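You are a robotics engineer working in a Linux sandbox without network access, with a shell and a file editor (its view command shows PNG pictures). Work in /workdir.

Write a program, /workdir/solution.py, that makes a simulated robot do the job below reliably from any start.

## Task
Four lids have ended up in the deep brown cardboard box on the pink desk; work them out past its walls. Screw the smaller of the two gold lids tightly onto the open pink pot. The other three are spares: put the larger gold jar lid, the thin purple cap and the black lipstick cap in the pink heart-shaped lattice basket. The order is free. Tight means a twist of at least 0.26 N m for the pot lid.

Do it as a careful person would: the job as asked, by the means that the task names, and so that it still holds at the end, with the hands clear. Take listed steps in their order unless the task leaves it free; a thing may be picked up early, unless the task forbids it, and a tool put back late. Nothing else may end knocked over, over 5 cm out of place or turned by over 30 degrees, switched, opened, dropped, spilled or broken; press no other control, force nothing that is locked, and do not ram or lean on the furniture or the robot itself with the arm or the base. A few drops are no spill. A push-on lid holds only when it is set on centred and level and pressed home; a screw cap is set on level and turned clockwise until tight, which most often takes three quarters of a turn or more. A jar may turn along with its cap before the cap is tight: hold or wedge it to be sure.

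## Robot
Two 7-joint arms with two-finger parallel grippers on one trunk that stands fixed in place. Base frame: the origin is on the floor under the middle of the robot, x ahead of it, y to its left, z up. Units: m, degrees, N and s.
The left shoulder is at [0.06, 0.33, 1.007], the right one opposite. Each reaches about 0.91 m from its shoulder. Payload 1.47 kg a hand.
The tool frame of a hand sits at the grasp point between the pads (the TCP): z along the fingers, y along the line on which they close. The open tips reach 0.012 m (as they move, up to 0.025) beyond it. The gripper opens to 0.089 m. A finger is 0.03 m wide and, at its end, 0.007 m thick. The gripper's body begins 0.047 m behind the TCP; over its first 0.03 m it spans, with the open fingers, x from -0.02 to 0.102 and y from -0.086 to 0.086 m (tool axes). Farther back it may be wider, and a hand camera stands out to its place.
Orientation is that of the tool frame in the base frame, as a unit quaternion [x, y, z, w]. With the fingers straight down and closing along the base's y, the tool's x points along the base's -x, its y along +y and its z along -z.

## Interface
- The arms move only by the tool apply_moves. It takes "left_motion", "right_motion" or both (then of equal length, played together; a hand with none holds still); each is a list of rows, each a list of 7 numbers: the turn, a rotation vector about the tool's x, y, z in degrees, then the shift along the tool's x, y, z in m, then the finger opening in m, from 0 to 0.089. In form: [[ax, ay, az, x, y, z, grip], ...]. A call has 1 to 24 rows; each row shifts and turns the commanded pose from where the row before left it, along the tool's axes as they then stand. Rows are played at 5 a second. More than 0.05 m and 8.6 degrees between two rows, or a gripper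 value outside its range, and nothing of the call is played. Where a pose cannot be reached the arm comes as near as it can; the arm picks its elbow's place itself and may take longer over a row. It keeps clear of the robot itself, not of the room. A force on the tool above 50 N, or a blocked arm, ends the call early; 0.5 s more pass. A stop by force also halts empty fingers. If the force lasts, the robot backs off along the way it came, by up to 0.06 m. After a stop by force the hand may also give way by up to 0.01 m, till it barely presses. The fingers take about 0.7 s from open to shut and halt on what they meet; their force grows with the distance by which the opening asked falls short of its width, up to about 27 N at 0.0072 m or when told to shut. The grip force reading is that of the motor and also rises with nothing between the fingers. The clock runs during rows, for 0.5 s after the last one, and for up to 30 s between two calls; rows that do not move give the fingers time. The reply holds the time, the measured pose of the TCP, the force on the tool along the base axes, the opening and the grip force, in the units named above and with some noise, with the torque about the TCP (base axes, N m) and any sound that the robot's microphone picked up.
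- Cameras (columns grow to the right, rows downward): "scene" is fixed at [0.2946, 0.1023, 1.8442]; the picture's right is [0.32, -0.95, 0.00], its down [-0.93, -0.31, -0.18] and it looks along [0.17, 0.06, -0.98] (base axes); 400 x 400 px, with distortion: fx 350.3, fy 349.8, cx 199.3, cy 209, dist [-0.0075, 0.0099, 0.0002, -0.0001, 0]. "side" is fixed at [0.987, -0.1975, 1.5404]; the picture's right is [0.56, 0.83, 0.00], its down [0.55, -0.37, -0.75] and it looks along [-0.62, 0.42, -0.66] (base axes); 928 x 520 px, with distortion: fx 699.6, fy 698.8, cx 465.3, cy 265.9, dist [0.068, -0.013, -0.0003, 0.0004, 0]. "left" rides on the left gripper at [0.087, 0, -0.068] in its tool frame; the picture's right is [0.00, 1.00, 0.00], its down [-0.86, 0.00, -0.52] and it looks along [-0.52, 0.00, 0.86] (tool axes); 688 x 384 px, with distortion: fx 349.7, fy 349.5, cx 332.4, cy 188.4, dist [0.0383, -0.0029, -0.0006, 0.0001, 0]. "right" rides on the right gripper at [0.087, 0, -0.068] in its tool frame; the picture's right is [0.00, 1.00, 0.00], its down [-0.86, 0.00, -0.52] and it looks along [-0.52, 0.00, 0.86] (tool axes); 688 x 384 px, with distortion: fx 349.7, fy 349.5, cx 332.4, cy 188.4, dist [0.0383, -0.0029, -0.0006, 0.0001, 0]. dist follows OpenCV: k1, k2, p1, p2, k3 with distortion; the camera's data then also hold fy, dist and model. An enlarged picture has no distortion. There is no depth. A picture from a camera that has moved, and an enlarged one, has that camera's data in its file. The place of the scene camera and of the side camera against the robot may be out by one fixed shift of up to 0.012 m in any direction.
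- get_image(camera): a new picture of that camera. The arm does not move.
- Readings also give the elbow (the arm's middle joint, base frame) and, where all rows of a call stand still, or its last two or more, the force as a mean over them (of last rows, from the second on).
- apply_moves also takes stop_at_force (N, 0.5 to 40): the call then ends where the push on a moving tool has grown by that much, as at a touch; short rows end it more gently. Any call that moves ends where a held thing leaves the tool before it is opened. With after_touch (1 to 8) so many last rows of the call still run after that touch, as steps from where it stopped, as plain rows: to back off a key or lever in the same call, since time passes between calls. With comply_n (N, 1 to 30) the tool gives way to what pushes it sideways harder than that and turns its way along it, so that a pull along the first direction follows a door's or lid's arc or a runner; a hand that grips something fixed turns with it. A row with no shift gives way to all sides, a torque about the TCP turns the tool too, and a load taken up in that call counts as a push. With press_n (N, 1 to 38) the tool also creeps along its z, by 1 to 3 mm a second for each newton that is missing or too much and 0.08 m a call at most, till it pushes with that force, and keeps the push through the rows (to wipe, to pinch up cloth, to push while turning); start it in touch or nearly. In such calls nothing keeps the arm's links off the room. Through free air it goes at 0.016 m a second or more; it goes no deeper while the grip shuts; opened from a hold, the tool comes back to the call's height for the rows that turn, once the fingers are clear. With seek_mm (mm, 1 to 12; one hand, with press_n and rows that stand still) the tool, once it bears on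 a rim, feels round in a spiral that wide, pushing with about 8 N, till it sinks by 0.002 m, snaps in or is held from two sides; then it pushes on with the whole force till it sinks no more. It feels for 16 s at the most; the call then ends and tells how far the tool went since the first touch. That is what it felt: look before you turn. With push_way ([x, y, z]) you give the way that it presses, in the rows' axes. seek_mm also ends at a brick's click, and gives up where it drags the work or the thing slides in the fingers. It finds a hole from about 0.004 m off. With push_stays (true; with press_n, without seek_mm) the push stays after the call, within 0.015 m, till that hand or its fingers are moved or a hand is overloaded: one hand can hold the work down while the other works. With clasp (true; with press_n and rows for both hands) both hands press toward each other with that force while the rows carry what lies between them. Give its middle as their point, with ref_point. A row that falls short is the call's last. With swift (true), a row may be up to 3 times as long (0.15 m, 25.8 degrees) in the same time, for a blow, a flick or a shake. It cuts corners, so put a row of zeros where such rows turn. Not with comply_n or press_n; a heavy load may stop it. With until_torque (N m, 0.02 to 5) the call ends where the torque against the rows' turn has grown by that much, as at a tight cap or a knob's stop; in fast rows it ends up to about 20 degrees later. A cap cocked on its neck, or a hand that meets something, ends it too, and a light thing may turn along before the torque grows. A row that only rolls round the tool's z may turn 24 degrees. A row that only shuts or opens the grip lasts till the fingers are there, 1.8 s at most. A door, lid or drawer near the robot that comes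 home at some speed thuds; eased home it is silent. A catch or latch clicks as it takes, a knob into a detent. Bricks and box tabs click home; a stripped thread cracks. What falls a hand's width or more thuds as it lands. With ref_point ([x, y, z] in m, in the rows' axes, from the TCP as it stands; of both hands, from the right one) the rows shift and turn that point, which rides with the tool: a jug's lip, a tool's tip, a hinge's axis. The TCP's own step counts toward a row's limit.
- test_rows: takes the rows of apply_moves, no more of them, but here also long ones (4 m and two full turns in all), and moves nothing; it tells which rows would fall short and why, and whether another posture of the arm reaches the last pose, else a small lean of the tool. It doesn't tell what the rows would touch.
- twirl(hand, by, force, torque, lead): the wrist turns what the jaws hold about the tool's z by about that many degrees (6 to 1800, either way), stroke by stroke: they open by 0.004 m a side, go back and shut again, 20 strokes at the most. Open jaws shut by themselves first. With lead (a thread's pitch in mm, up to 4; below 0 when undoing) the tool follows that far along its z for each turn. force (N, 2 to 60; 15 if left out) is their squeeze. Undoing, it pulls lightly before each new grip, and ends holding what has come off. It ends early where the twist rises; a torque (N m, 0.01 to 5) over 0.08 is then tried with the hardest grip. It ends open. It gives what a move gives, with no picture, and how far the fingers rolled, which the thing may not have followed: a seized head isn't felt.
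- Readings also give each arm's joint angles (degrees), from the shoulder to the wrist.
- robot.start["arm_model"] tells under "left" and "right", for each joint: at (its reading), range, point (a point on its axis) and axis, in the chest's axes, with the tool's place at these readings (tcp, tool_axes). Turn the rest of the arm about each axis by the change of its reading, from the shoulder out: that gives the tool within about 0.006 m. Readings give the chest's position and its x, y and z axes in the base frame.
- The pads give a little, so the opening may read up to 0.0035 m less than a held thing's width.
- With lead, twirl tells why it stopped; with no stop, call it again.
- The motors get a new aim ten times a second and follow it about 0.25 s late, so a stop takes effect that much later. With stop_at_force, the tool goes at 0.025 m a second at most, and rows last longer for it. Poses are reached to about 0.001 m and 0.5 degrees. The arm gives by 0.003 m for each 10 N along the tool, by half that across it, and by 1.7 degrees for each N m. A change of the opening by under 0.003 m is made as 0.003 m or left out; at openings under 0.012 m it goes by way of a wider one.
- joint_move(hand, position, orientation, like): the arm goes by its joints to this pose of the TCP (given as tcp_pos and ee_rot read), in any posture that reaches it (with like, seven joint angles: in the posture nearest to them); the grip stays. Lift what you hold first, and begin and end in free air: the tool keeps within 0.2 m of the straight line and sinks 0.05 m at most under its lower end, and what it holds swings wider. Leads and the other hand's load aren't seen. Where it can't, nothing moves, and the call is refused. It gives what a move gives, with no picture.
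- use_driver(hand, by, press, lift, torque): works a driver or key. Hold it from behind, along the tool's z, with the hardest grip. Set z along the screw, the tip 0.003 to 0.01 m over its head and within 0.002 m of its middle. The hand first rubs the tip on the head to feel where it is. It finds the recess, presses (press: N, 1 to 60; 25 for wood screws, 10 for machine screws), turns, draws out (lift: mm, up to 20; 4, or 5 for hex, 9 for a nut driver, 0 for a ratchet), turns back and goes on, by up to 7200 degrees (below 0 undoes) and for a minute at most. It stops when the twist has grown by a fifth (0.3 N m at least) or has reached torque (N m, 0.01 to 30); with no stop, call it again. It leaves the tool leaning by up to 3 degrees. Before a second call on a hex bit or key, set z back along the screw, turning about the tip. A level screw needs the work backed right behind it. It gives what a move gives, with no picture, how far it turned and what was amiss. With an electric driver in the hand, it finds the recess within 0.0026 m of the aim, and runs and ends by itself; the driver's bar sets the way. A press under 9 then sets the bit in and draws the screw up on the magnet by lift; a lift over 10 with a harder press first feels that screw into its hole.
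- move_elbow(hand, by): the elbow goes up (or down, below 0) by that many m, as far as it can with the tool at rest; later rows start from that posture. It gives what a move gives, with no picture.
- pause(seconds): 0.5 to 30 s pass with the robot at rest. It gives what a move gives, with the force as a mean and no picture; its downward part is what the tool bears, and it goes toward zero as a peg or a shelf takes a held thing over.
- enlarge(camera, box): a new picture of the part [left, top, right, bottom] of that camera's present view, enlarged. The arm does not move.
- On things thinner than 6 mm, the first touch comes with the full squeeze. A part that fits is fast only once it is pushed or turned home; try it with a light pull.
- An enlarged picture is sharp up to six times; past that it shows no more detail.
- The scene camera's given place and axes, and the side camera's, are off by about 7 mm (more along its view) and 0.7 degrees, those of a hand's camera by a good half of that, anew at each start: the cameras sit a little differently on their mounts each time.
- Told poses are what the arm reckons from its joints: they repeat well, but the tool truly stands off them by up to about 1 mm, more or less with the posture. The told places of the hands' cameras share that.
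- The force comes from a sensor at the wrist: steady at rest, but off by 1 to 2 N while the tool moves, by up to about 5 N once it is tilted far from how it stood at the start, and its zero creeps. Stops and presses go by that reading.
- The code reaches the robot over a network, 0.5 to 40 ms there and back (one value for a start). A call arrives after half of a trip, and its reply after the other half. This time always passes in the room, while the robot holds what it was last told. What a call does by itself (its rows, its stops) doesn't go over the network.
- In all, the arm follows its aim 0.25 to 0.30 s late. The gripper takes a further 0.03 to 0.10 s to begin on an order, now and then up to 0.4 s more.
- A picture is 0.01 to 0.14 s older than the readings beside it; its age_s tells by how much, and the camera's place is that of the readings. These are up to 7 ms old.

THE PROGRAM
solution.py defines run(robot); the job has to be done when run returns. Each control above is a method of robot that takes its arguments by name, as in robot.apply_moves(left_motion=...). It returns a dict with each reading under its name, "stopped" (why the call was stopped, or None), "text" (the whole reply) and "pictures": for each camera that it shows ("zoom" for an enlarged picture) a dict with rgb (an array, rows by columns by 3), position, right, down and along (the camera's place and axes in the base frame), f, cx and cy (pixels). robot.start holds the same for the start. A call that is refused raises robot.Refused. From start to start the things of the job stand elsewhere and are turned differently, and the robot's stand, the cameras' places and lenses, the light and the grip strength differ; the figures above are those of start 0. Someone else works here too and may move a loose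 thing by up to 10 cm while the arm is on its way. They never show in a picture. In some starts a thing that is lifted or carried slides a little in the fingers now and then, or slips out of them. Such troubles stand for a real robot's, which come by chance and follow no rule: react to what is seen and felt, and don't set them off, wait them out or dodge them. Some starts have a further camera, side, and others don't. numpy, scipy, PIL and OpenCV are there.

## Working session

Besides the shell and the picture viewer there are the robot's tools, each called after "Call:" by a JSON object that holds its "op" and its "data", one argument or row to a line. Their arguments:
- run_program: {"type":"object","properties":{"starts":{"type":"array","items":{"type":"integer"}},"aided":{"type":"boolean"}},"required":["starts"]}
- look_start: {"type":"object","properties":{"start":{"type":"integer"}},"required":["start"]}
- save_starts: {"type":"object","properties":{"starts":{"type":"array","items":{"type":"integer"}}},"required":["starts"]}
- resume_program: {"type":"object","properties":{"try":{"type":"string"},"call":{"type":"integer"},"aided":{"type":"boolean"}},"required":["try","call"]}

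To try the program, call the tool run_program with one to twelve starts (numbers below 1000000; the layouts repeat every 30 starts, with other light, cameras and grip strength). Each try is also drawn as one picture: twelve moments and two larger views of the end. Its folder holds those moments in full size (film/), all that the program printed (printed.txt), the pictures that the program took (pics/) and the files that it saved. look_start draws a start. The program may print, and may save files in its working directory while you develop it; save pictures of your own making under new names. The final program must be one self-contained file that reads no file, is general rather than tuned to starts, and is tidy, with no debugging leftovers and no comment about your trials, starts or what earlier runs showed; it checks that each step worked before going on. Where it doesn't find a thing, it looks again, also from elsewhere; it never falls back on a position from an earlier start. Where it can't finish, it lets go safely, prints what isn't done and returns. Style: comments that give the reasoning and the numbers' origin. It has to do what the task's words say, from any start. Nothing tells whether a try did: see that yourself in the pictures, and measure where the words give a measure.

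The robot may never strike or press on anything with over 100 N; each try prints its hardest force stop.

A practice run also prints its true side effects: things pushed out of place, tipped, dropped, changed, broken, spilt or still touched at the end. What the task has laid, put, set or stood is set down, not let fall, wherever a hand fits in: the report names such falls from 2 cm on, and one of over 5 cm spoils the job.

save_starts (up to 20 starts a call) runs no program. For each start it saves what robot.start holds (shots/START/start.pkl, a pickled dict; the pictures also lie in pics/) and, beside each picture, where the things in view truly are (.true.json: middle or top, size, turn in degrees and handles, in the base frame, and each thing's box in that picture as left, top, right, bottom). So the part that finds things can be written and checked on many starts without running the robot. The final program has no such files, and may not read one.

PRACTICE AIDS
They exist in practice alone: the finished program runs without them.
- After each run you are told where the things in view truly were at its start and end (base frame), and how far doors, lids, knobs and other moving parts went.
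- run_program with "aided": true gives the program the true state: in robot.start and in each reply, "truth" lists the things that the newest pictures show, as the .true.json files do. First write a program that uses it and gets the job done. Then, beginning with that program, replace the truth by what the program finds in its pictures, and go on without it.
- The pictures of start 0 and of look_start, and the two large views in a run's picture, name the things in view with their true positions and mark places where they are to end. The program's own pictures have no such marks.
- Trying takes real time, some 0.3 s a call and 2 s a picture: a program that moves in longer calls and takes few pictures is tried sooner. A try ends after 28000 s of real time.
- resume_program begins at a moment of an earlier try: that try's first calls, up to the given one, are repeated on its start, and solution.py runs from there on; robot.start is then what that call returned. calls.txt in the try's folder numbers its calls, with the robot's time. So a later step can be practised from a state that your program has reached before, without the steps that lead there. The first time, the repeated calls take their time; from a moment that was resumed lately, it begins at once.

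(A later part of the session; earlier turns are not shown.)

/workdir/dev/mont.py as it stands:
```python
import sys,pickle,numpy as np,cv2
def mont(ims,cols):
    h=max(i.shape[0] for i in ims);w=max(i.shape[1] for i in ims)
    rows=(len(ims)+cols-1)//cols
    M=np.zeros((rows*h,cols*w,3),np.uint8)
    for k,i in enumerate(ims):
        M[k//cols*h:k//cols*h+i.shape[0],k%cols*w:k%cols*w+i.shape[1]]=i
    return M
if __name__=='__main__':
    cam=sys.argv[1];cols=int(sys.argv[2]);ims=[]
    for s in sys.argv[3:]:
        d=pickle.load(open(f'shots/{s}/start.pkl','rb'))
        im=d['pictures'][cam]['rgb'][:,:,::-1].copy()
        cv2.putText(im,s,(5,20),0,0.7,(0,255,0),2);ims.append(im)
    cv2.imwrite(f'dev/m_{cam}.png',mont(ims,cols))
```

View /workdir/dev/m_scene.png

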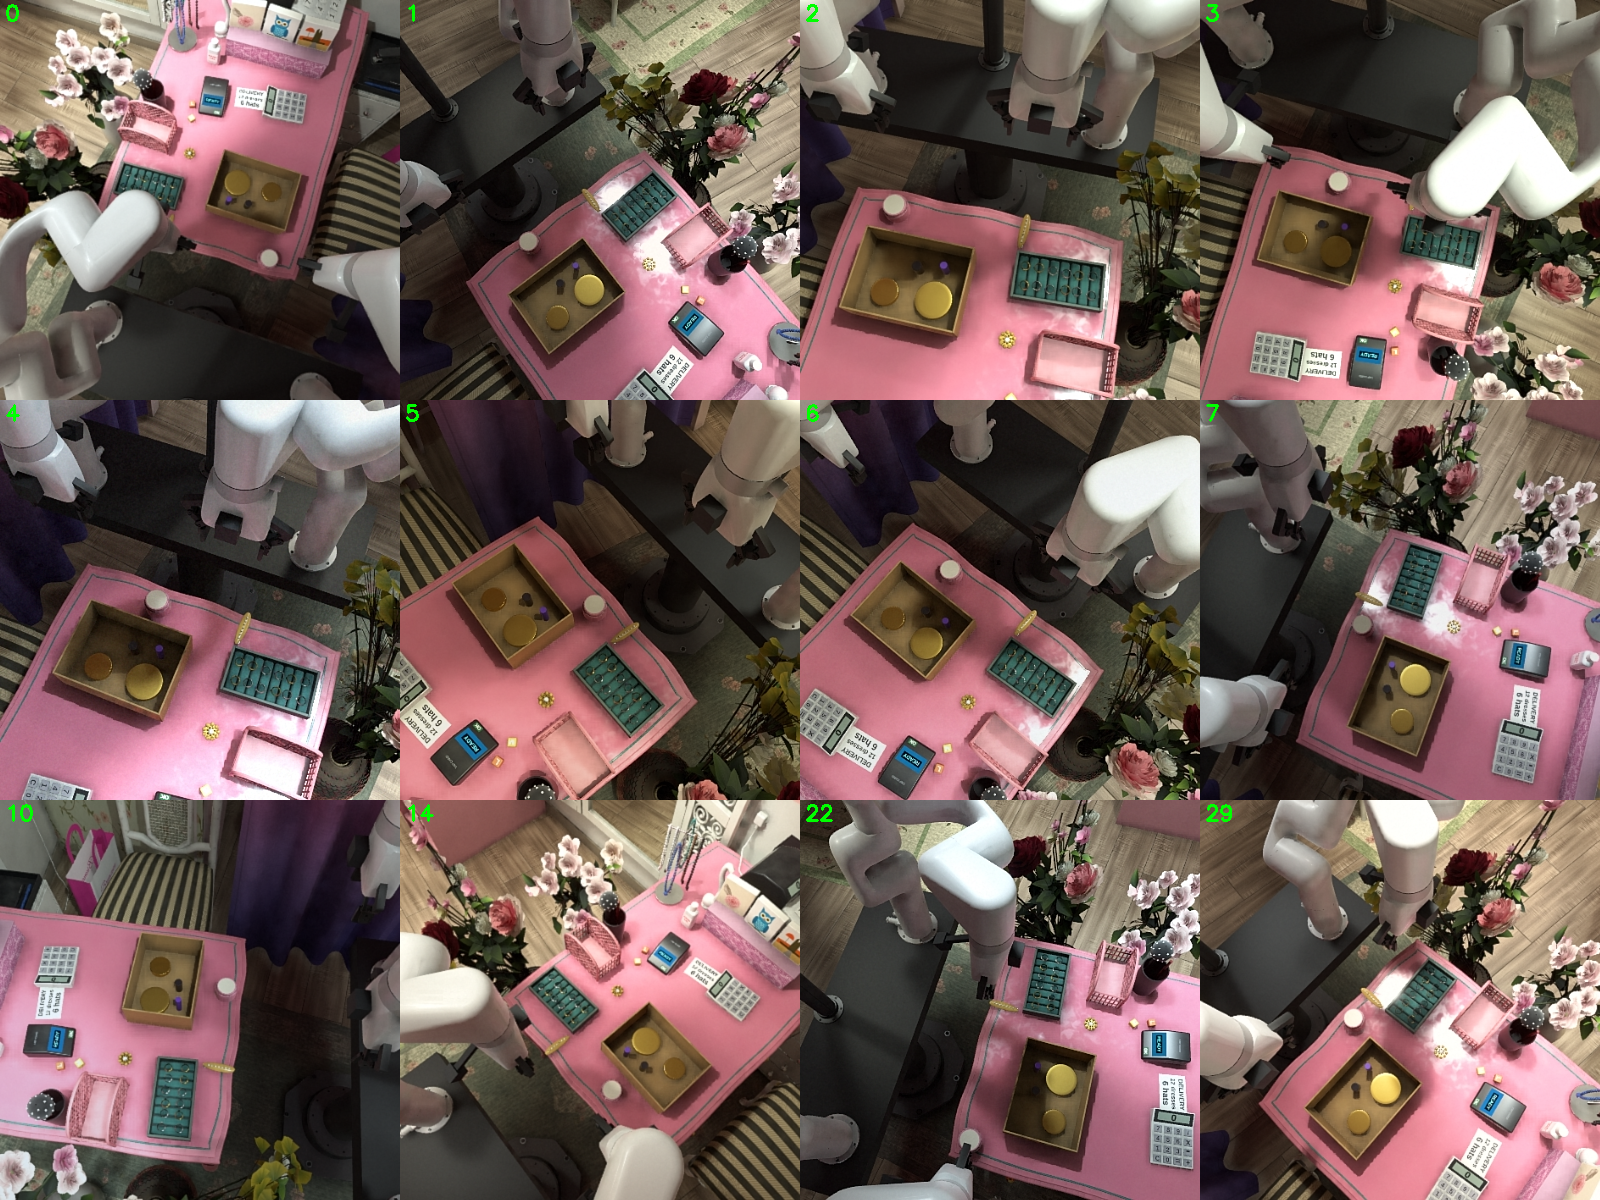

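View /workdir/dev/m_side.png

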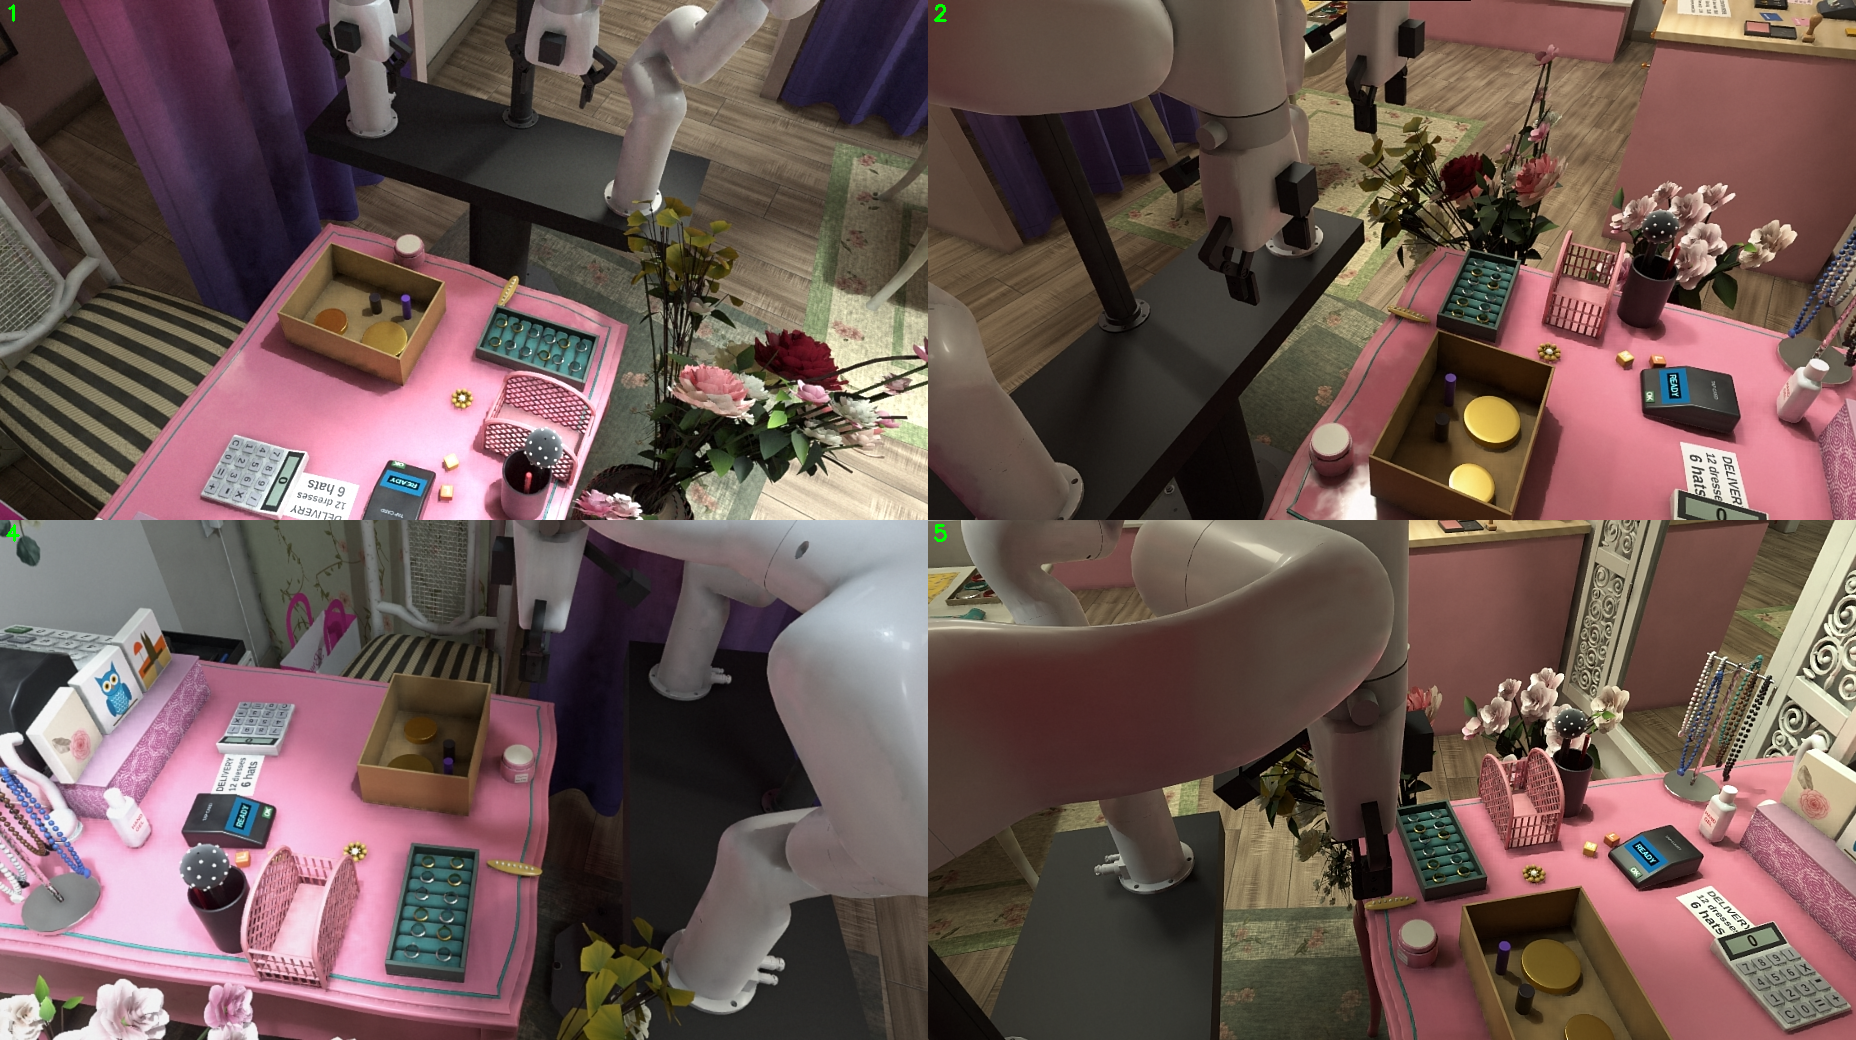

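View /workdir/dev/m_right.png

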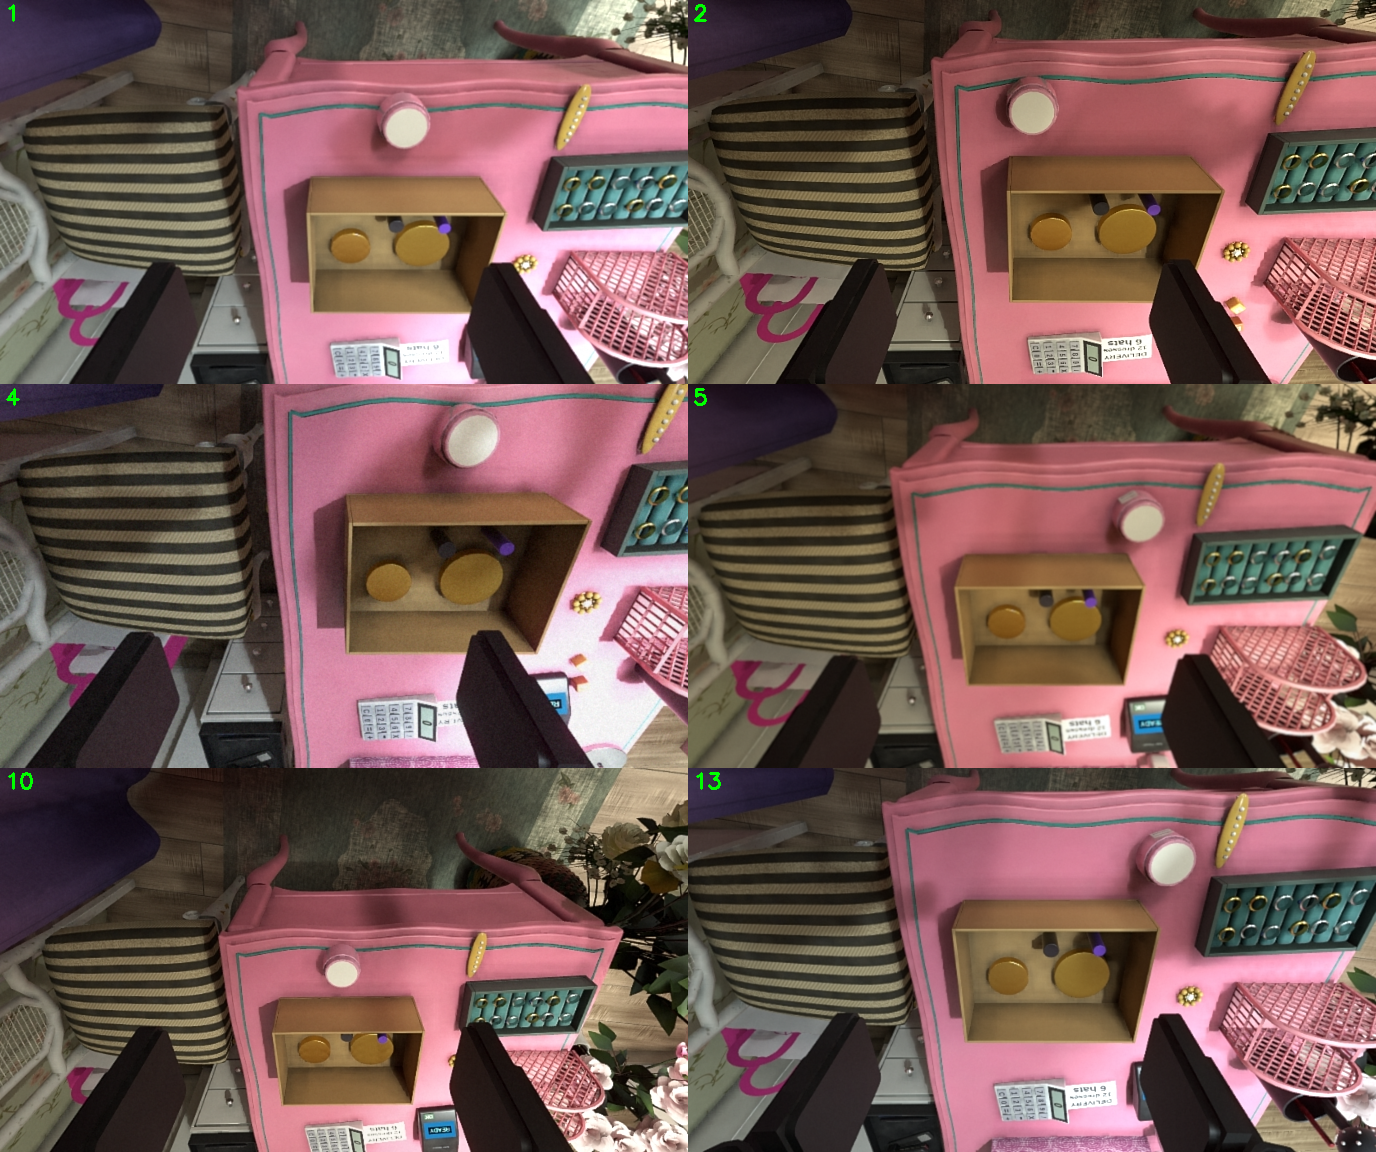

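View /workdir/dev/m_left.png

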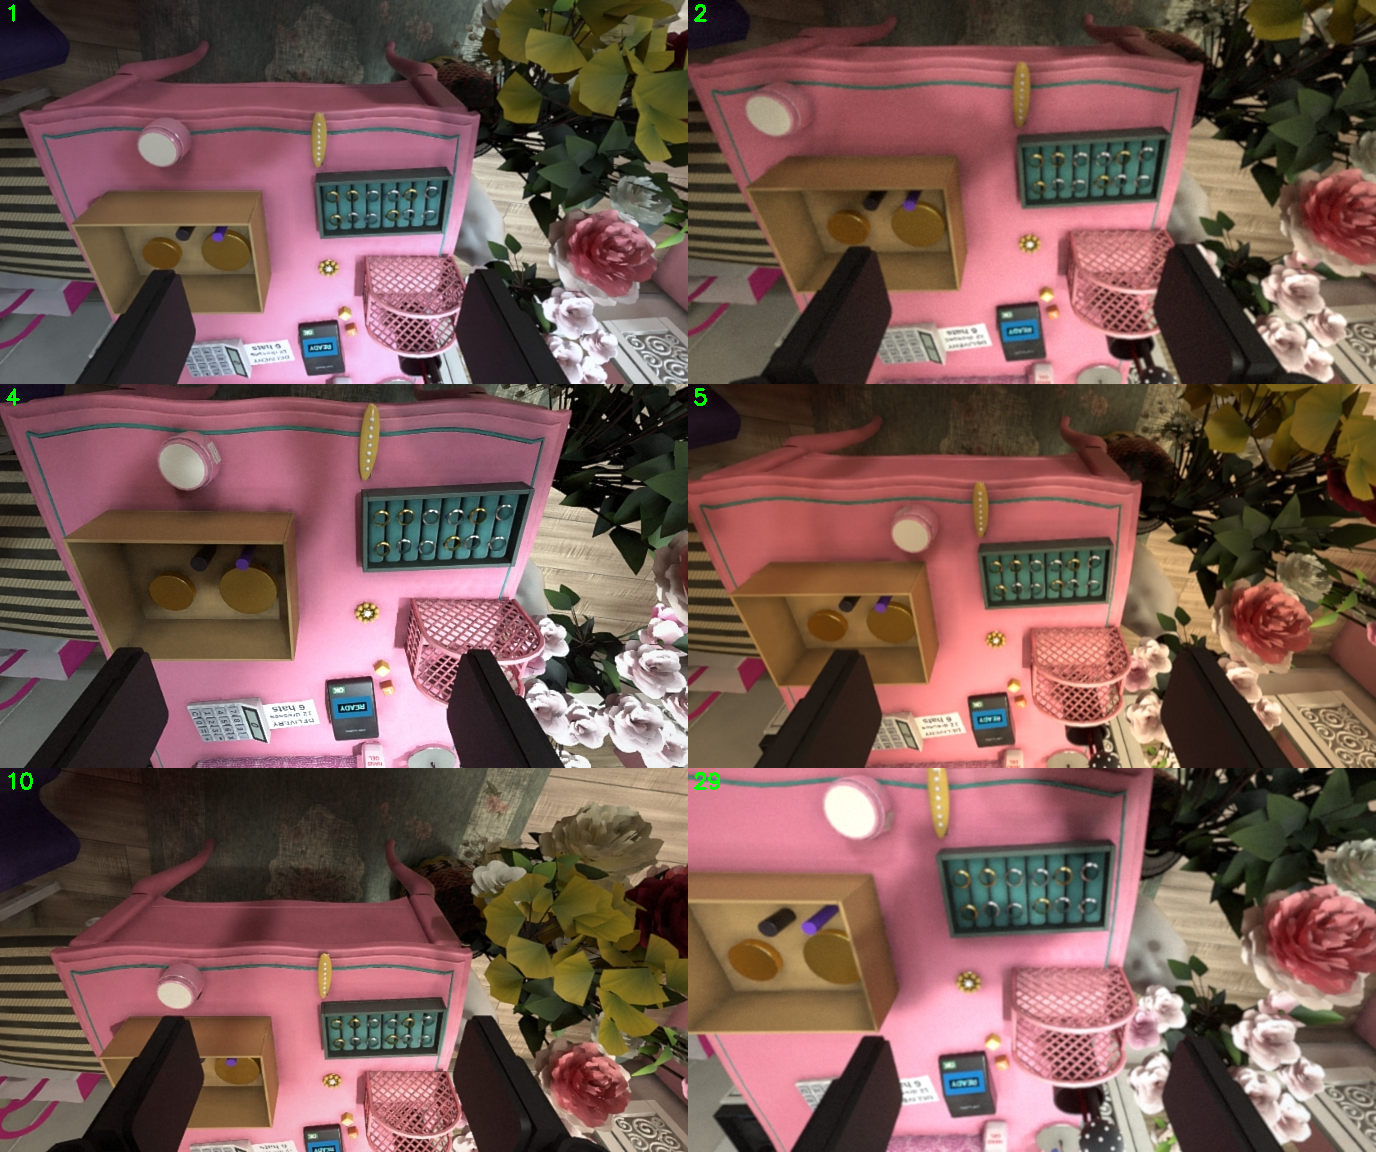

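```bash
cd /workdir; cat > dev/lib0.py <<'E'
import numpy as np, pickle, time
from scipy.spatial.transform import Rotation as Rot
DOWN=np.diag([-1.,1,-1])
def Rz(d): return Rot.from_euler('z',d,degrees=True).as_matrix()
def Ry(d): return Rot.from_euler('y',d,degrees=True).as_matrix()
def Rx(d): return Rot.from_euler('x',d,degrees=True).as_matrix()
class B:
    def __init__(s,robot):
        s.r=robot; s.last=robot.start; s.n=0; s.grip={h:robot.start[h+'_gripper_width'] for h in('left','right')}
    def pose(s,h):
        return np.array(s.last[h+'_tcp_pos']),Rot.from_quat(s.last[h+'_ee_rot']).as_matrix()
    def rows(s,h,p,R,g,step=0.04,ang=8):
        p0,R0=s.pose(h); p=np.array(p,float)
        rv=Rot.from_matrix(R0.T@R).as_rotvec(degrees=True)
        n=int(max(1,np.ceil(np.linalg.norm(p-p0)/step),np.ceil(np.linalg.norm(rv)/ang)))
        out=[];Rc=R0
        for i in range(n):
            out.append([*(rv/n),*(Rc.T@(p-p0)/n),g]); Rc=Rc@Rot.from_rotvec(rv/n,degrees=True).as_matrix()
        return [[float(v) for v in r] for r in out]
    def go(s,h,p,R=None,g=None,step=0.04,ang=8,hold=0,**k):
        if R is None: R=s.pose(h)[1]
        if g is not None: s.grip[h]=g
        rows=s.rows(h,p,R,min(0.089,s.grip[h]),step,ang)+[[0,0,0,0,0,0,min(0.089,s.grip[h])]]*hold
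        while rows:
            s.last=s.r.apply_moves(**{h+'_motion':rows[:24]},**k); rows=rows[24:]
            if s.last['stopped']: break
        q,Q=s.pose(h)
        print(h,'go',np.round(p,4),'err',np.round((q-p)*1000,1),round(np.degrees(Rot.from_matrix(Q.T@R).magnitude()),1),'stop',s.last['stopped'],'F',s.last[h+'_wrist_force'],'T',s.last[h+'_wrist_torque'],'w',s.last[h+'_gripper_width'],s.last[h+'_gripper_force'],'J',s.last[h+'_joint angles'],'t',s.last['time'],list(s.last.get('pictures',{})))
        return s.last
    def snap(s,cam,name,box=None):
        r=s.r.get_image(camera=cam) if box is None else s.r.enlarge(camera=cam,box=box)
        pickle.dump((r,s.last),open(name+'.pkl','wb'))
        return r
def look(cam_pos,target,xhint):
    """tool pose that puts the hand camera at cam_pos looking at target; xhint: picture's up"""
    a=np.array(target,float)-cam_pos;a/=np.linalg.norm(a)
    d=-np.array(xhint,float);d-=a*(d@a);d/=np.linalg.norm(d);r=np.cross(d,a)
    C=np.array([[0,1,0],[-.856,0,-.517],[-.517,0,.856]]).T
    R=np.c_[r,d,a]@np.linalg.inv(C);R=Rot.from_matrix(R).as_matrix()
    return np.array(cam_pos)-R@[.087,0,-.068],R
E
cat dev/lib0.py > solution.py; cat >> solution.py <<'E'
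def run(robot):
    b=B(robot)
    T={t['name']:t for t in robot.start['truth']} if isinstance(robot.start.get('truth'),list) else None
    print(robot.start.get('truth') if T is None else list(T))
    bk=np.array([.663,.387,.83])
    r=b.go('left',[.45,.3,1.1],DOWN); print(r['text'])
    for i,(c,u) in enumerate([([.42,.387,1.08],[-1,0,0]),([.55,.387,1.15],[-1,0,0]),([.663,.387,1.15],[-1,0,0]),([.663,.30,1.15],[-1,0,0]),([.6,.2,1.1],[-1,-1,0]),([.663,.17,1.05],[0,-1,0]),([.663,.12,.98],[0,-1,0])]):
        p,R=look(np.array(c),bk,u)
        b.go('left',p,R,hold=2); r=b.snap('left',f'bk{i}')
        if i==0: print(r['text'])
    b.snap('side','side')
E
```

```text
(no output)
```

```bash
cd /workdir; python3 - <<'E'
import sys; sys.path.insert(0,'dev')
from lib0 import *
bk=np.array([.663,.387,.83])
for i,(c,u) in enumerate([([.42,.387,1.08],[-1,0,0]),([.55,.387,1.15],[-1,0,0]),([.663,.387,1.15],[-1,0,0]),([.663,.30,1.15],[-1,0,0]),([.6,.2,1.1],[-1,-1,0]),([.663,.17,1.05],[0,-1,0]),([.663,.12,.98],[0,-1,0])]):
    p,R=look(np.array(c),bk,u); print(p.round(3),R[:,2].round(2),R[:,0].round(2))
E
```

```text
[0.52  0.387 1.033] [ 0.23  0.   -0.97] [-0.97  0.   -0.23]
[0.621 0.387 1.066] [-0.2   0.   -0.98] [-0.98  0.    0.2 ]
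[0.702 0.387 1.047] [-0.52  0.   -0.86] [-0.86  0.    0.52]
[0.702 0.327 1.05 ] [-0.52  0.22 -0.83] [-0.86 -0.14  0.5 ]
[0.648 0.277 1.036] [-0.21  0.23 -0.95] [-0.71 -0.7  -0.01]
[0.663 0.27  1.004] [-0.    0.23 -0.97] [ 0.   -0.97 -0.23]
[0.663 0.229 0.964] [-0.    0.49 -0.87] [ 0.   -0.87 -0.49]
```

Call:
{"op": "run_program", "data": {
  "starts": [0],
  "aided": true
}}

```text
start 0: the program ran to its end; ended at 14 s after 16 calls; force stops 0; side effects: none; picture: runs/003_start0/film.png
truly, at the start (base frame, m): rose balm pot middle [0.397, -0.086, 0.797], turned 96.0 degrees; jar lid middle [0.595, 0.07, 0.786], turned -90.0 degrees; lattice basket top [0.663, 0.387, 0.779], turned -90.0 degrees; lipstick cap middle [0.535, 0.02, 0.8], turned -90.0 degrees; marker cap middle [0.525, 0.08, 0.808], turned -90.0 degrees; gold hair clip middle [0.395, 0.232, 0.78], turned -2.0 degrees; finger ring middle [0.479, 0.251, 0.798], turned -79.0 degrees; finger ring middle [0.477, 0.282, 0.798], turned -84.0 degrees; finger ring middle [0.477, 0.313, 0.798], turned -93.0 degrees; finger ring middle [0.522, 0.257, 0.798], turned -82.0 degrees; finger ring middle [0.518, 0.284, 0.798], turned -81.0 degrees; finger ring middle [0.477, 0.344, 0.798], turned -94.0 degrees; finger ring middle [0.519, 0.314, 0.798], turned -80.0 degrees; finger ring middle [0.475, 0.371, 0.798], turned -78.0 degrees; ring tray middle [0.496, 0.329, 0.791], turned -87.0 degrees; finger ring middle [0.514, 0.347, 0.798], turned -79.0 degrees
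truly, at the end (base frame, m): rose balm pot middle [0.397, -0.086, 0.797], turned 96.0 degrees; jar lid middle [0.595, 0.07, 0.786], turned -90.0 degrees; lattice basket top [0.663, 0.387, 0.779], turned -90.0 degrees; lipstick cap middle [0.535, 0.02, 0.8], turned -90.0 degrees; marker cap middle [0.525, 0.08, 0.808], turned -90.0 degrees; flower brooch middle [0.642, 0.245, 0.78], turned -90.0 degrees; size marker middle [0.756, 0.276, 0.784], turned -40.0 degrees; pompom pen middle [0.751, 0.417, 0.877], turned -90.0 degrees; lattice basket middle [0.663, 0.387, 0.836], turned -90.0 degrees; finger ring middle [0.522, 0.257, 0.798], turned -82.0 degrees; finger ring middle [0.518, 0.284, 0.798], turned -81.0 degrees; finger ring middle [0.519, 0.314, 0.798], turned -80.0 degrees; size marker middle [0.803, 0.29, 0.784], turned -70.0 degrees; pencil middle [0.785, 0.41, 0.854], turned -90.0 degrees; pen pot middle [0.763, 0.402, 0.83], turned -90.0 degrees; finger ring middle [0.479, 0.251, 0.798], turned -79.0 degrees
truly, parts that move: card terminal ok key slides from 0 (shut) to 3 (open) mm: -0 at the start, -0 to -0 on the way, -0 at the end
['rose balm pot', 'jar lid', 'lattice basket', 'lipstick cap', 'marker cap', 'gold hair clip', 'finger ring', 'ring tray']
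left go [0.45 0.3  1.1 ] err [0.4 0.6 0. ] 0.1 stop None F [0.0, -0.2, -0.1] T [0.02, 0.0, 0.0] w 0.0888 0.1 J [53.3, -22.5, -39.0, 111.5, -13.9, 86.5, -162.6] t 1.4 []
time: 1.4
left_tcp_pos: [0.4504, 0.3006, 1.1]
left_ee_rot: [0.0, 1.0, 0.0, -0.001]
left_wrist_force: [0.0, -0.2, -0.1]
left_wrist_torque: [0.02, 0.0, 0.0]
left_gripper_width: 0.0888
left_gripper_force: 0.1
left_joint angles: [53.3, -22.5, -39.0, 111.5, -13.9, 86.5, -162.6]
left_elbow: [0.0421, 0.409, 1.2931]
right_tcp_pos: [0.3633, -0.1454, 1.1757]
right_ee_rot: [0.001, 1.0, 0.0, 0.0]
right_wrist_force: [0.0, 0.0, -0.1]
right_wrist_torque: [0.0, -0.01, 0.0]
right_gripper_width: 0.0888
right_gripper_force: 0.0
right_joint angles: [60.6, -21.8, -21.3, 102.1, -7.9, 98.2, -140.3]
right_elbow: [0.0448, -0.3951, 1.297]
left joints allow a turn about the tool's z of: [60.0, -350.0]
chest position: [-0.0001, 0.0001, 1.0069]
chest axes: [[1.0, 0.0, 0.0], [0.0, 1.0, 0.0], [0.0, 0.0, 1.0]]
left go [0.5201 0.387  1.0334] err [-0.2 -0.7  0.2] 0.2 stop None F [0.2, -0.3, 0.3] T [0.05, 0.03, 0.02] w 0.0888 0.1 J [50.2, -21.8, -50.8, 122.8, -19.5, 59.1, -172.2] t 3.1 []
taken
left go [0.6214 0.387  1.0658] err [-0.2 -0.2  0.1] 0.3 stop None F [-0.1, 0.1, -0.1] T [-0.01, 0.0, -0.01] w 0.0888 0.1 J [146.0, -43.0, -120.3, 52.8, -34.3, 111.0, -168.9] t 5.0 []
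left go [0.7023 0.387  1.0468] err [-67.9   0.5  15.3] 16.3 stop None F [-0.1, 0.3, 0.0] T [-0.02, -0.02, -0.01] w 0.0888 0.1 J [164.4, -54.6, -127.4, 22.9, -42.3, 124.8, -175.8] t 6.5 []
left go [0.7023 0.3271 1.0504] err [-67.4  59.3  10.9] 21.9 stop None F [0.0, 0.2, 0.1] T [-0.02, -0.01, 0.0] w 0.0888 0.1 J [164.4, -54.5, -127.3, 23.4, -42.6, 124.6, -175.5] t 7.2 []
left go [0.6476 0.2768 1.0365] err [-0.3 -0.4  0.4] 0.3 stop None F [0.1, 0.3, 0.1] T [-0.05, 0.01, 0.01] w 0.0888 0.1 J [172.3, -51.9, -125.9, 37.6, -49.1, 118.4, -115.6] t 9.6 []
left go [0.663  0.2705 1.0041] err [ 0.8 -0.1  0.1] 0.4 stop None F [0.0, -0.1, -0.1] T [0.01, -0.01, 0.01] w 0.0888 0.1 J [157.0, -39.7, -125.0, 69.8, -43.3, 91.7, -62.0] t 12.0 []
left go [0.663  0.2292 0.9637] err [-0.4 -0.  -0. ] 0.4 stop None F [0.3, 0.0, 0.3] T [-0.05, 0.04, 0.04] w 0.0888 0.0 J [171.7, -46.0, -129.6, 66.5, -57.7, 99.7, -52.8] t 13.5 []
```

```bash
cd /workdir; ls -R runs/003_start0 | head -60; cat runs/003_start0/calls.txt | cut -c1-200 | head -20; python3 - <<'E'
import pickle,cv2,sys
sys.path.insert(0,'dev')
from mont import mont
ims=[]
for i in [0,1,2,4,5,6]:
    r,l=pickle.load(open(f'runs/003_start0/bk{i}.pkl','rb'))
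    if i==0: print(r.keys(), [t for t in r['truth'] if 'basket' in t['name'] or 'pen' in t['name']])
    ims.append(r['pictures']['left']['rgb'][:,:,::-1])
cv2.imwrite('dev/m.png',mont(ims,2))
E
```

```text
runs/003_start0:
bk0.pkl
bk1.pkl
bk2.pkl
bk3.pkl
bk4.pkl
bk5.pkl
bk6.pkl
calls.txt
film
film.png
pics
printed.txt
side.pkl
solution.py

runs/003_start0/film:
00_0s.png
01_0s.png
02_5s.png
03_5s.png
04_5s.png
05_5s.png
06_12s.png
07_12s.png
08_12s.png
09_12s.png
10_14s.png
11_14s.png

runs/003_start0/pics:
000_left.json
000_left.png
000_right.json
000_right.png
000_scene.json
000_scene.png
000_side.json
000_side.png
003_left.json
003_left.png
006_left.json
006_left.png
008_left.json
008_left.png
010_left.json
010_left.png
012_left.json
012_left.png
015_left.json
015_left.png
017_left.json
017_left.png
018_side.json
018_side.png
1 1.4 s apply_moves
2 3.1 s apply_moves
3 3.1 s get_image
4 5.0 s apply_moves
5 5.0 s get_image
6 6.5 s apply_moves
7 6.5 s get_image
8 7.2 s apply_moves
9 7.2 s get_image
10 9.6 s apply_moves
11 9.6 s get_image
12 12.0 s apply_moves
13 12.0 s get_image
14 13.5 s apply_moves
15 13.6 s get_image
16 13.6 s get_image
dict_keys(['stopped', 'text', 'taken', 'truth', 'pictures']) [{'name': 'lattice basket', 'top': [0.663, 0.387, 0.779], 'size': [0.136, 0.08], 'yaw': -90.0}, {'name': 'lattice basket', 'centre': [0.663, 0.387, 0.836], 'size': [0.154, 0.094, 0.122], 'yaw': -90.0, 'tilt': 0, 'foot_top_z': [0.775, 0.897]}]
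```

View /workdir/dev/m.png

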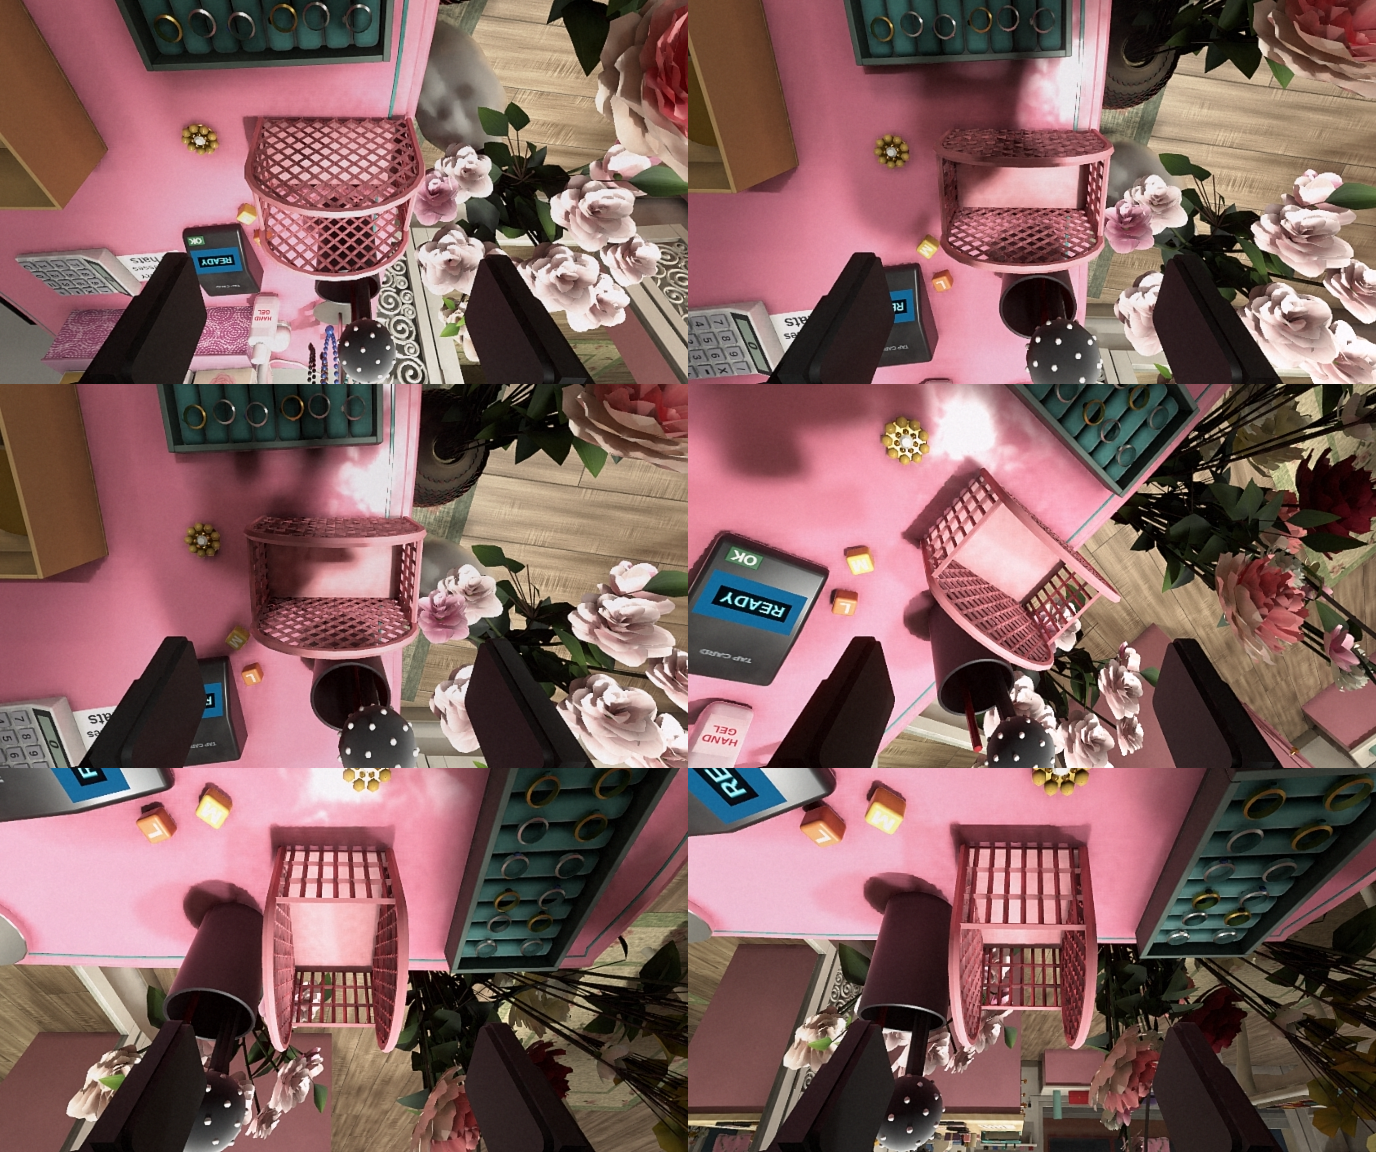

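```bash
cd /workdir; cat > dev/vis.py <<'E'
import numpy as np,cv2,pickle,json
def Kd(c):
    return np.array([[c['f'],0,c['cx']],[0,c.get('fy',c['f']),c['cy']],[0,0,1.]]),np.array(c.get('dist',[0]*5),float)
def axes(c):
    M=np.array([c['right'],c['down'],c['along']],float);U,_,V=np.linalg.svd(M);return U@V
def proj(c,P):
    P=np.atleast_2d(np.array(P,float));K,d=Kd(c);Q=(P-np.array(c['position']))@axes(c).T
    return cv2.projectPoints(Q,np.zeros(3),np.zeros(3),K,d)[0][:,0]
def rays(c,uv):
    K,d=Kd(c);n=cv2.undistortPoints(np.array(uv,float).reshape(-1,1,2),K,d)[:,0]
    v=np.c_[n,np.ones(len(n))]@axes(c);return v/np.linalg.norm(v,axis=1,keepdims=True)
def onz(c,uv,z):
    v=rays(c,uv);o=np.array(c['position']);return o+v*((z-o[2])/v[:,2])[:,None]
def tri(obs):
    A=np.zeros((3,3));b=np.zeros(3)
    for c,uv in obs:
        v=rays(c,[uv])[0];M=np.eye(3)-np.outer(v,v);A+=M;b+=M@np.array(c['position'])
    return np.linalg.solve(A,b)
def load(f):
    r=pickle.load(open(f,'rb'))
    if isinstance(r,tuple): r=r[0]
    return list(r['pictures'].values())[0]
def loadpic(f):
    c=json.load(open(f[:-4]+'.json'));c['rgb']=cv2.imread(f)[:,:,::-1].copy();return c
def crop(c,box,k,lines=(),grid=False):
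    x0,y0,x1,y1=box
    im=cv2.resize(c['rgb'][y0:y1,x0:x1,::-1],None,fx=k,fy=k,interpolation=cv2.INTER_CUBIC)
    for L in lines:
        uv=(proj(c,L)-[x0-.5,y0-.5])*k
        cv2.polylines(im,[np.round(uv*16).astype(np.int32)],False,(0,255,0),1,cv2.LINE_AA,4)
    return im
def plane_view(c,o,u,v,n,m,res):
    """picture resampled on the plane o+u*a+v*b"""
    a,b=np.meshgrid((np.arange(n)-n/2)*res,(np.arange(m)-m/2)*res)
    P=np.array(o)+a[...,None]*np.array(u)+b[...,None]*np.array(v)
    uv=proj(c,P.reshape(-1,3)).reshape(m,n,2).astype(np.float32)
    return cv2.remap(c['rgb'][:,:,::-1].copy(),uv[...,0],uv[...,1],cv2.INTER_CUBIC)
E
python3 - <<'E'
import sys;sys.path.insert(0,'dev')
from vis import *;from mont import mont
C=[load(f'runs/003_start0/bk{i}.pkl') for i in range(7)]
ims=[]
def grid(im,res):
    h,w=im.shape[:2]
    for k in range(-10,11):
        x=int(w/2+k*.01/res);y=int(h/2+k*.01/res)
        cv2.line(im,(x,0),(x,8 if k else h),(0,255,0),1);cv2.line(im,(0,y),(8 if k else w,y),(0,255,0),1)
    return im
ims.append(grid(plane_view(C[0],[.663-.047,.387,.835],[0,1,0],[0,0,-1],660,520,.0003),.0003))
ims.append(grid(plane_view(C[6],[.663,.387-.072,.835],[1,0,0],[0,0,-1],660,520,.0003),.0003))
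ims.append(grid(plane_view(C[5],[.663,.387,.897],[1,0,0],[0,1,0],660,520,.0003),.0003))
ims.append(grid(plane_view(C[5],[.663,.387,.779],[1,0,0],[0,1,0],660,520,.0003),.0003))
cv2.imwrite('dev/m.png',mont(ims,2))
E
```

```text
(no output)
```

View /workdir/dev/m.png

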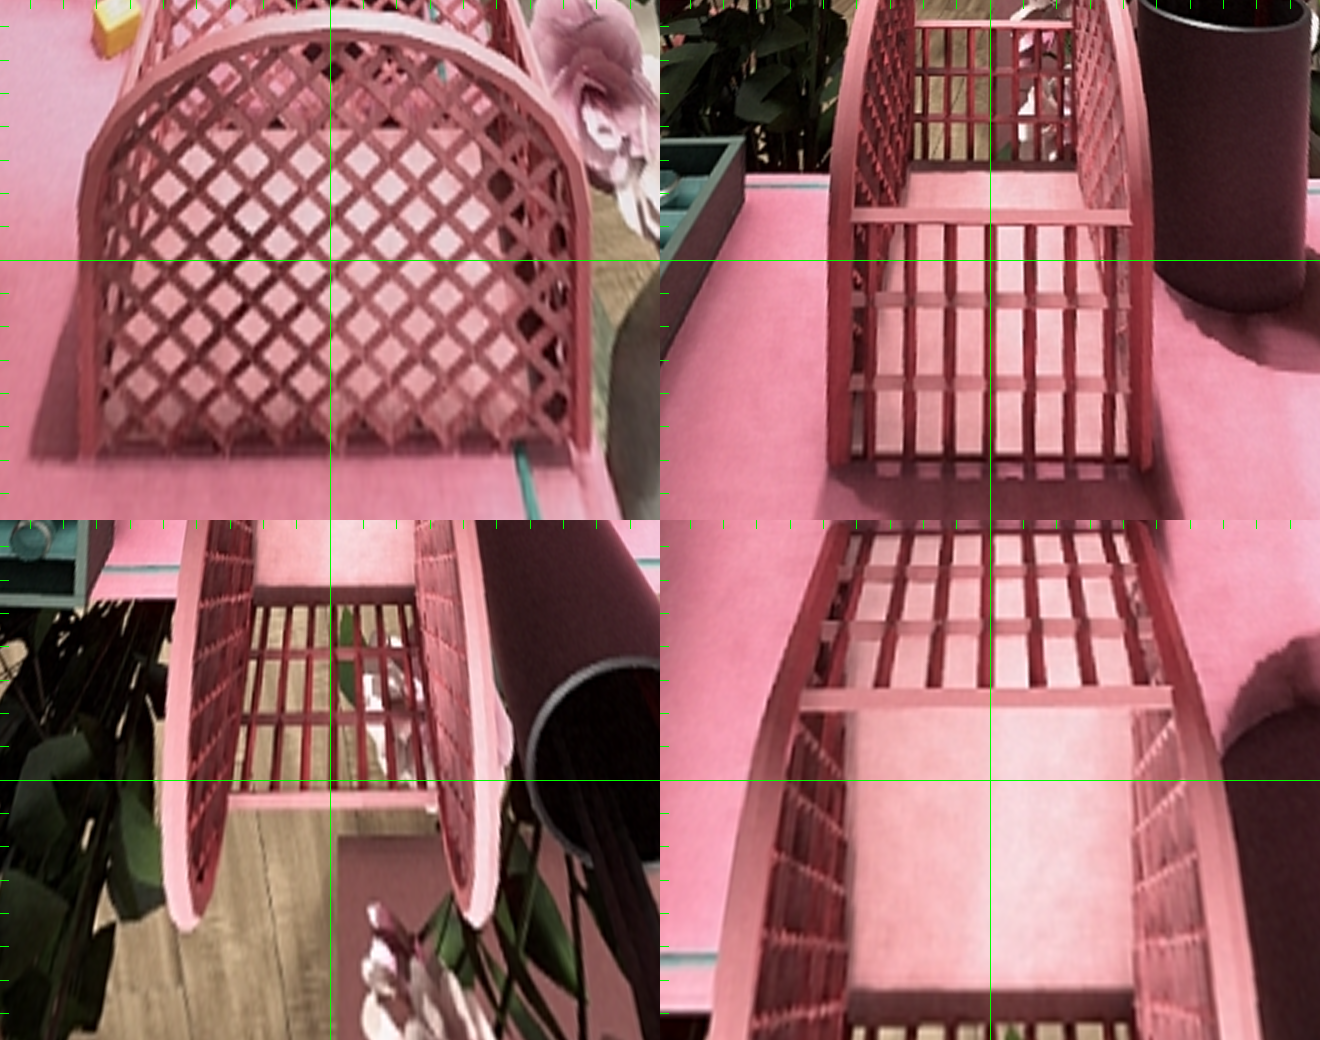

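```bash
cd /workdir; cat dev/lib0.py > solution.py; cat >> solution.py <<'E'
def run(robot):
    b=B(robot)
    P=np.array([.45,.2,1.0])
    b.go('left',P,DOWN)
    p,R=look(np.array([.45,-.16,1.1]),P+[0,0,.1],[0,0,1])
    print(p,R)
    q=Rot.from_matrix(R).as_quat()
    try:
        b.last=robot.joint_move(hand='right',position=[float(v) for v in p],orientation=[float(v) for v in q]); print(b.last['text'])
    except robot.Refused as e: print(e); b.go('right',p,R)
    for g in (0.089,0.02):
        for yaw in (0,90,180) if g>.05 else (180,90,0):
            b.go('left',P,Rz(yaw-.1)@DOWN,g,hold=4)
            b.snap('right',f'h_{int(g*1000)}_{yaw}',[190,30,490,330])
    print(robot.test_rows(left_motion=[[0,0,0,-.4,0,0,.05]]))
E
python3 -m pip list 2>/dev/null | head -40
```

```text
(no output)
```

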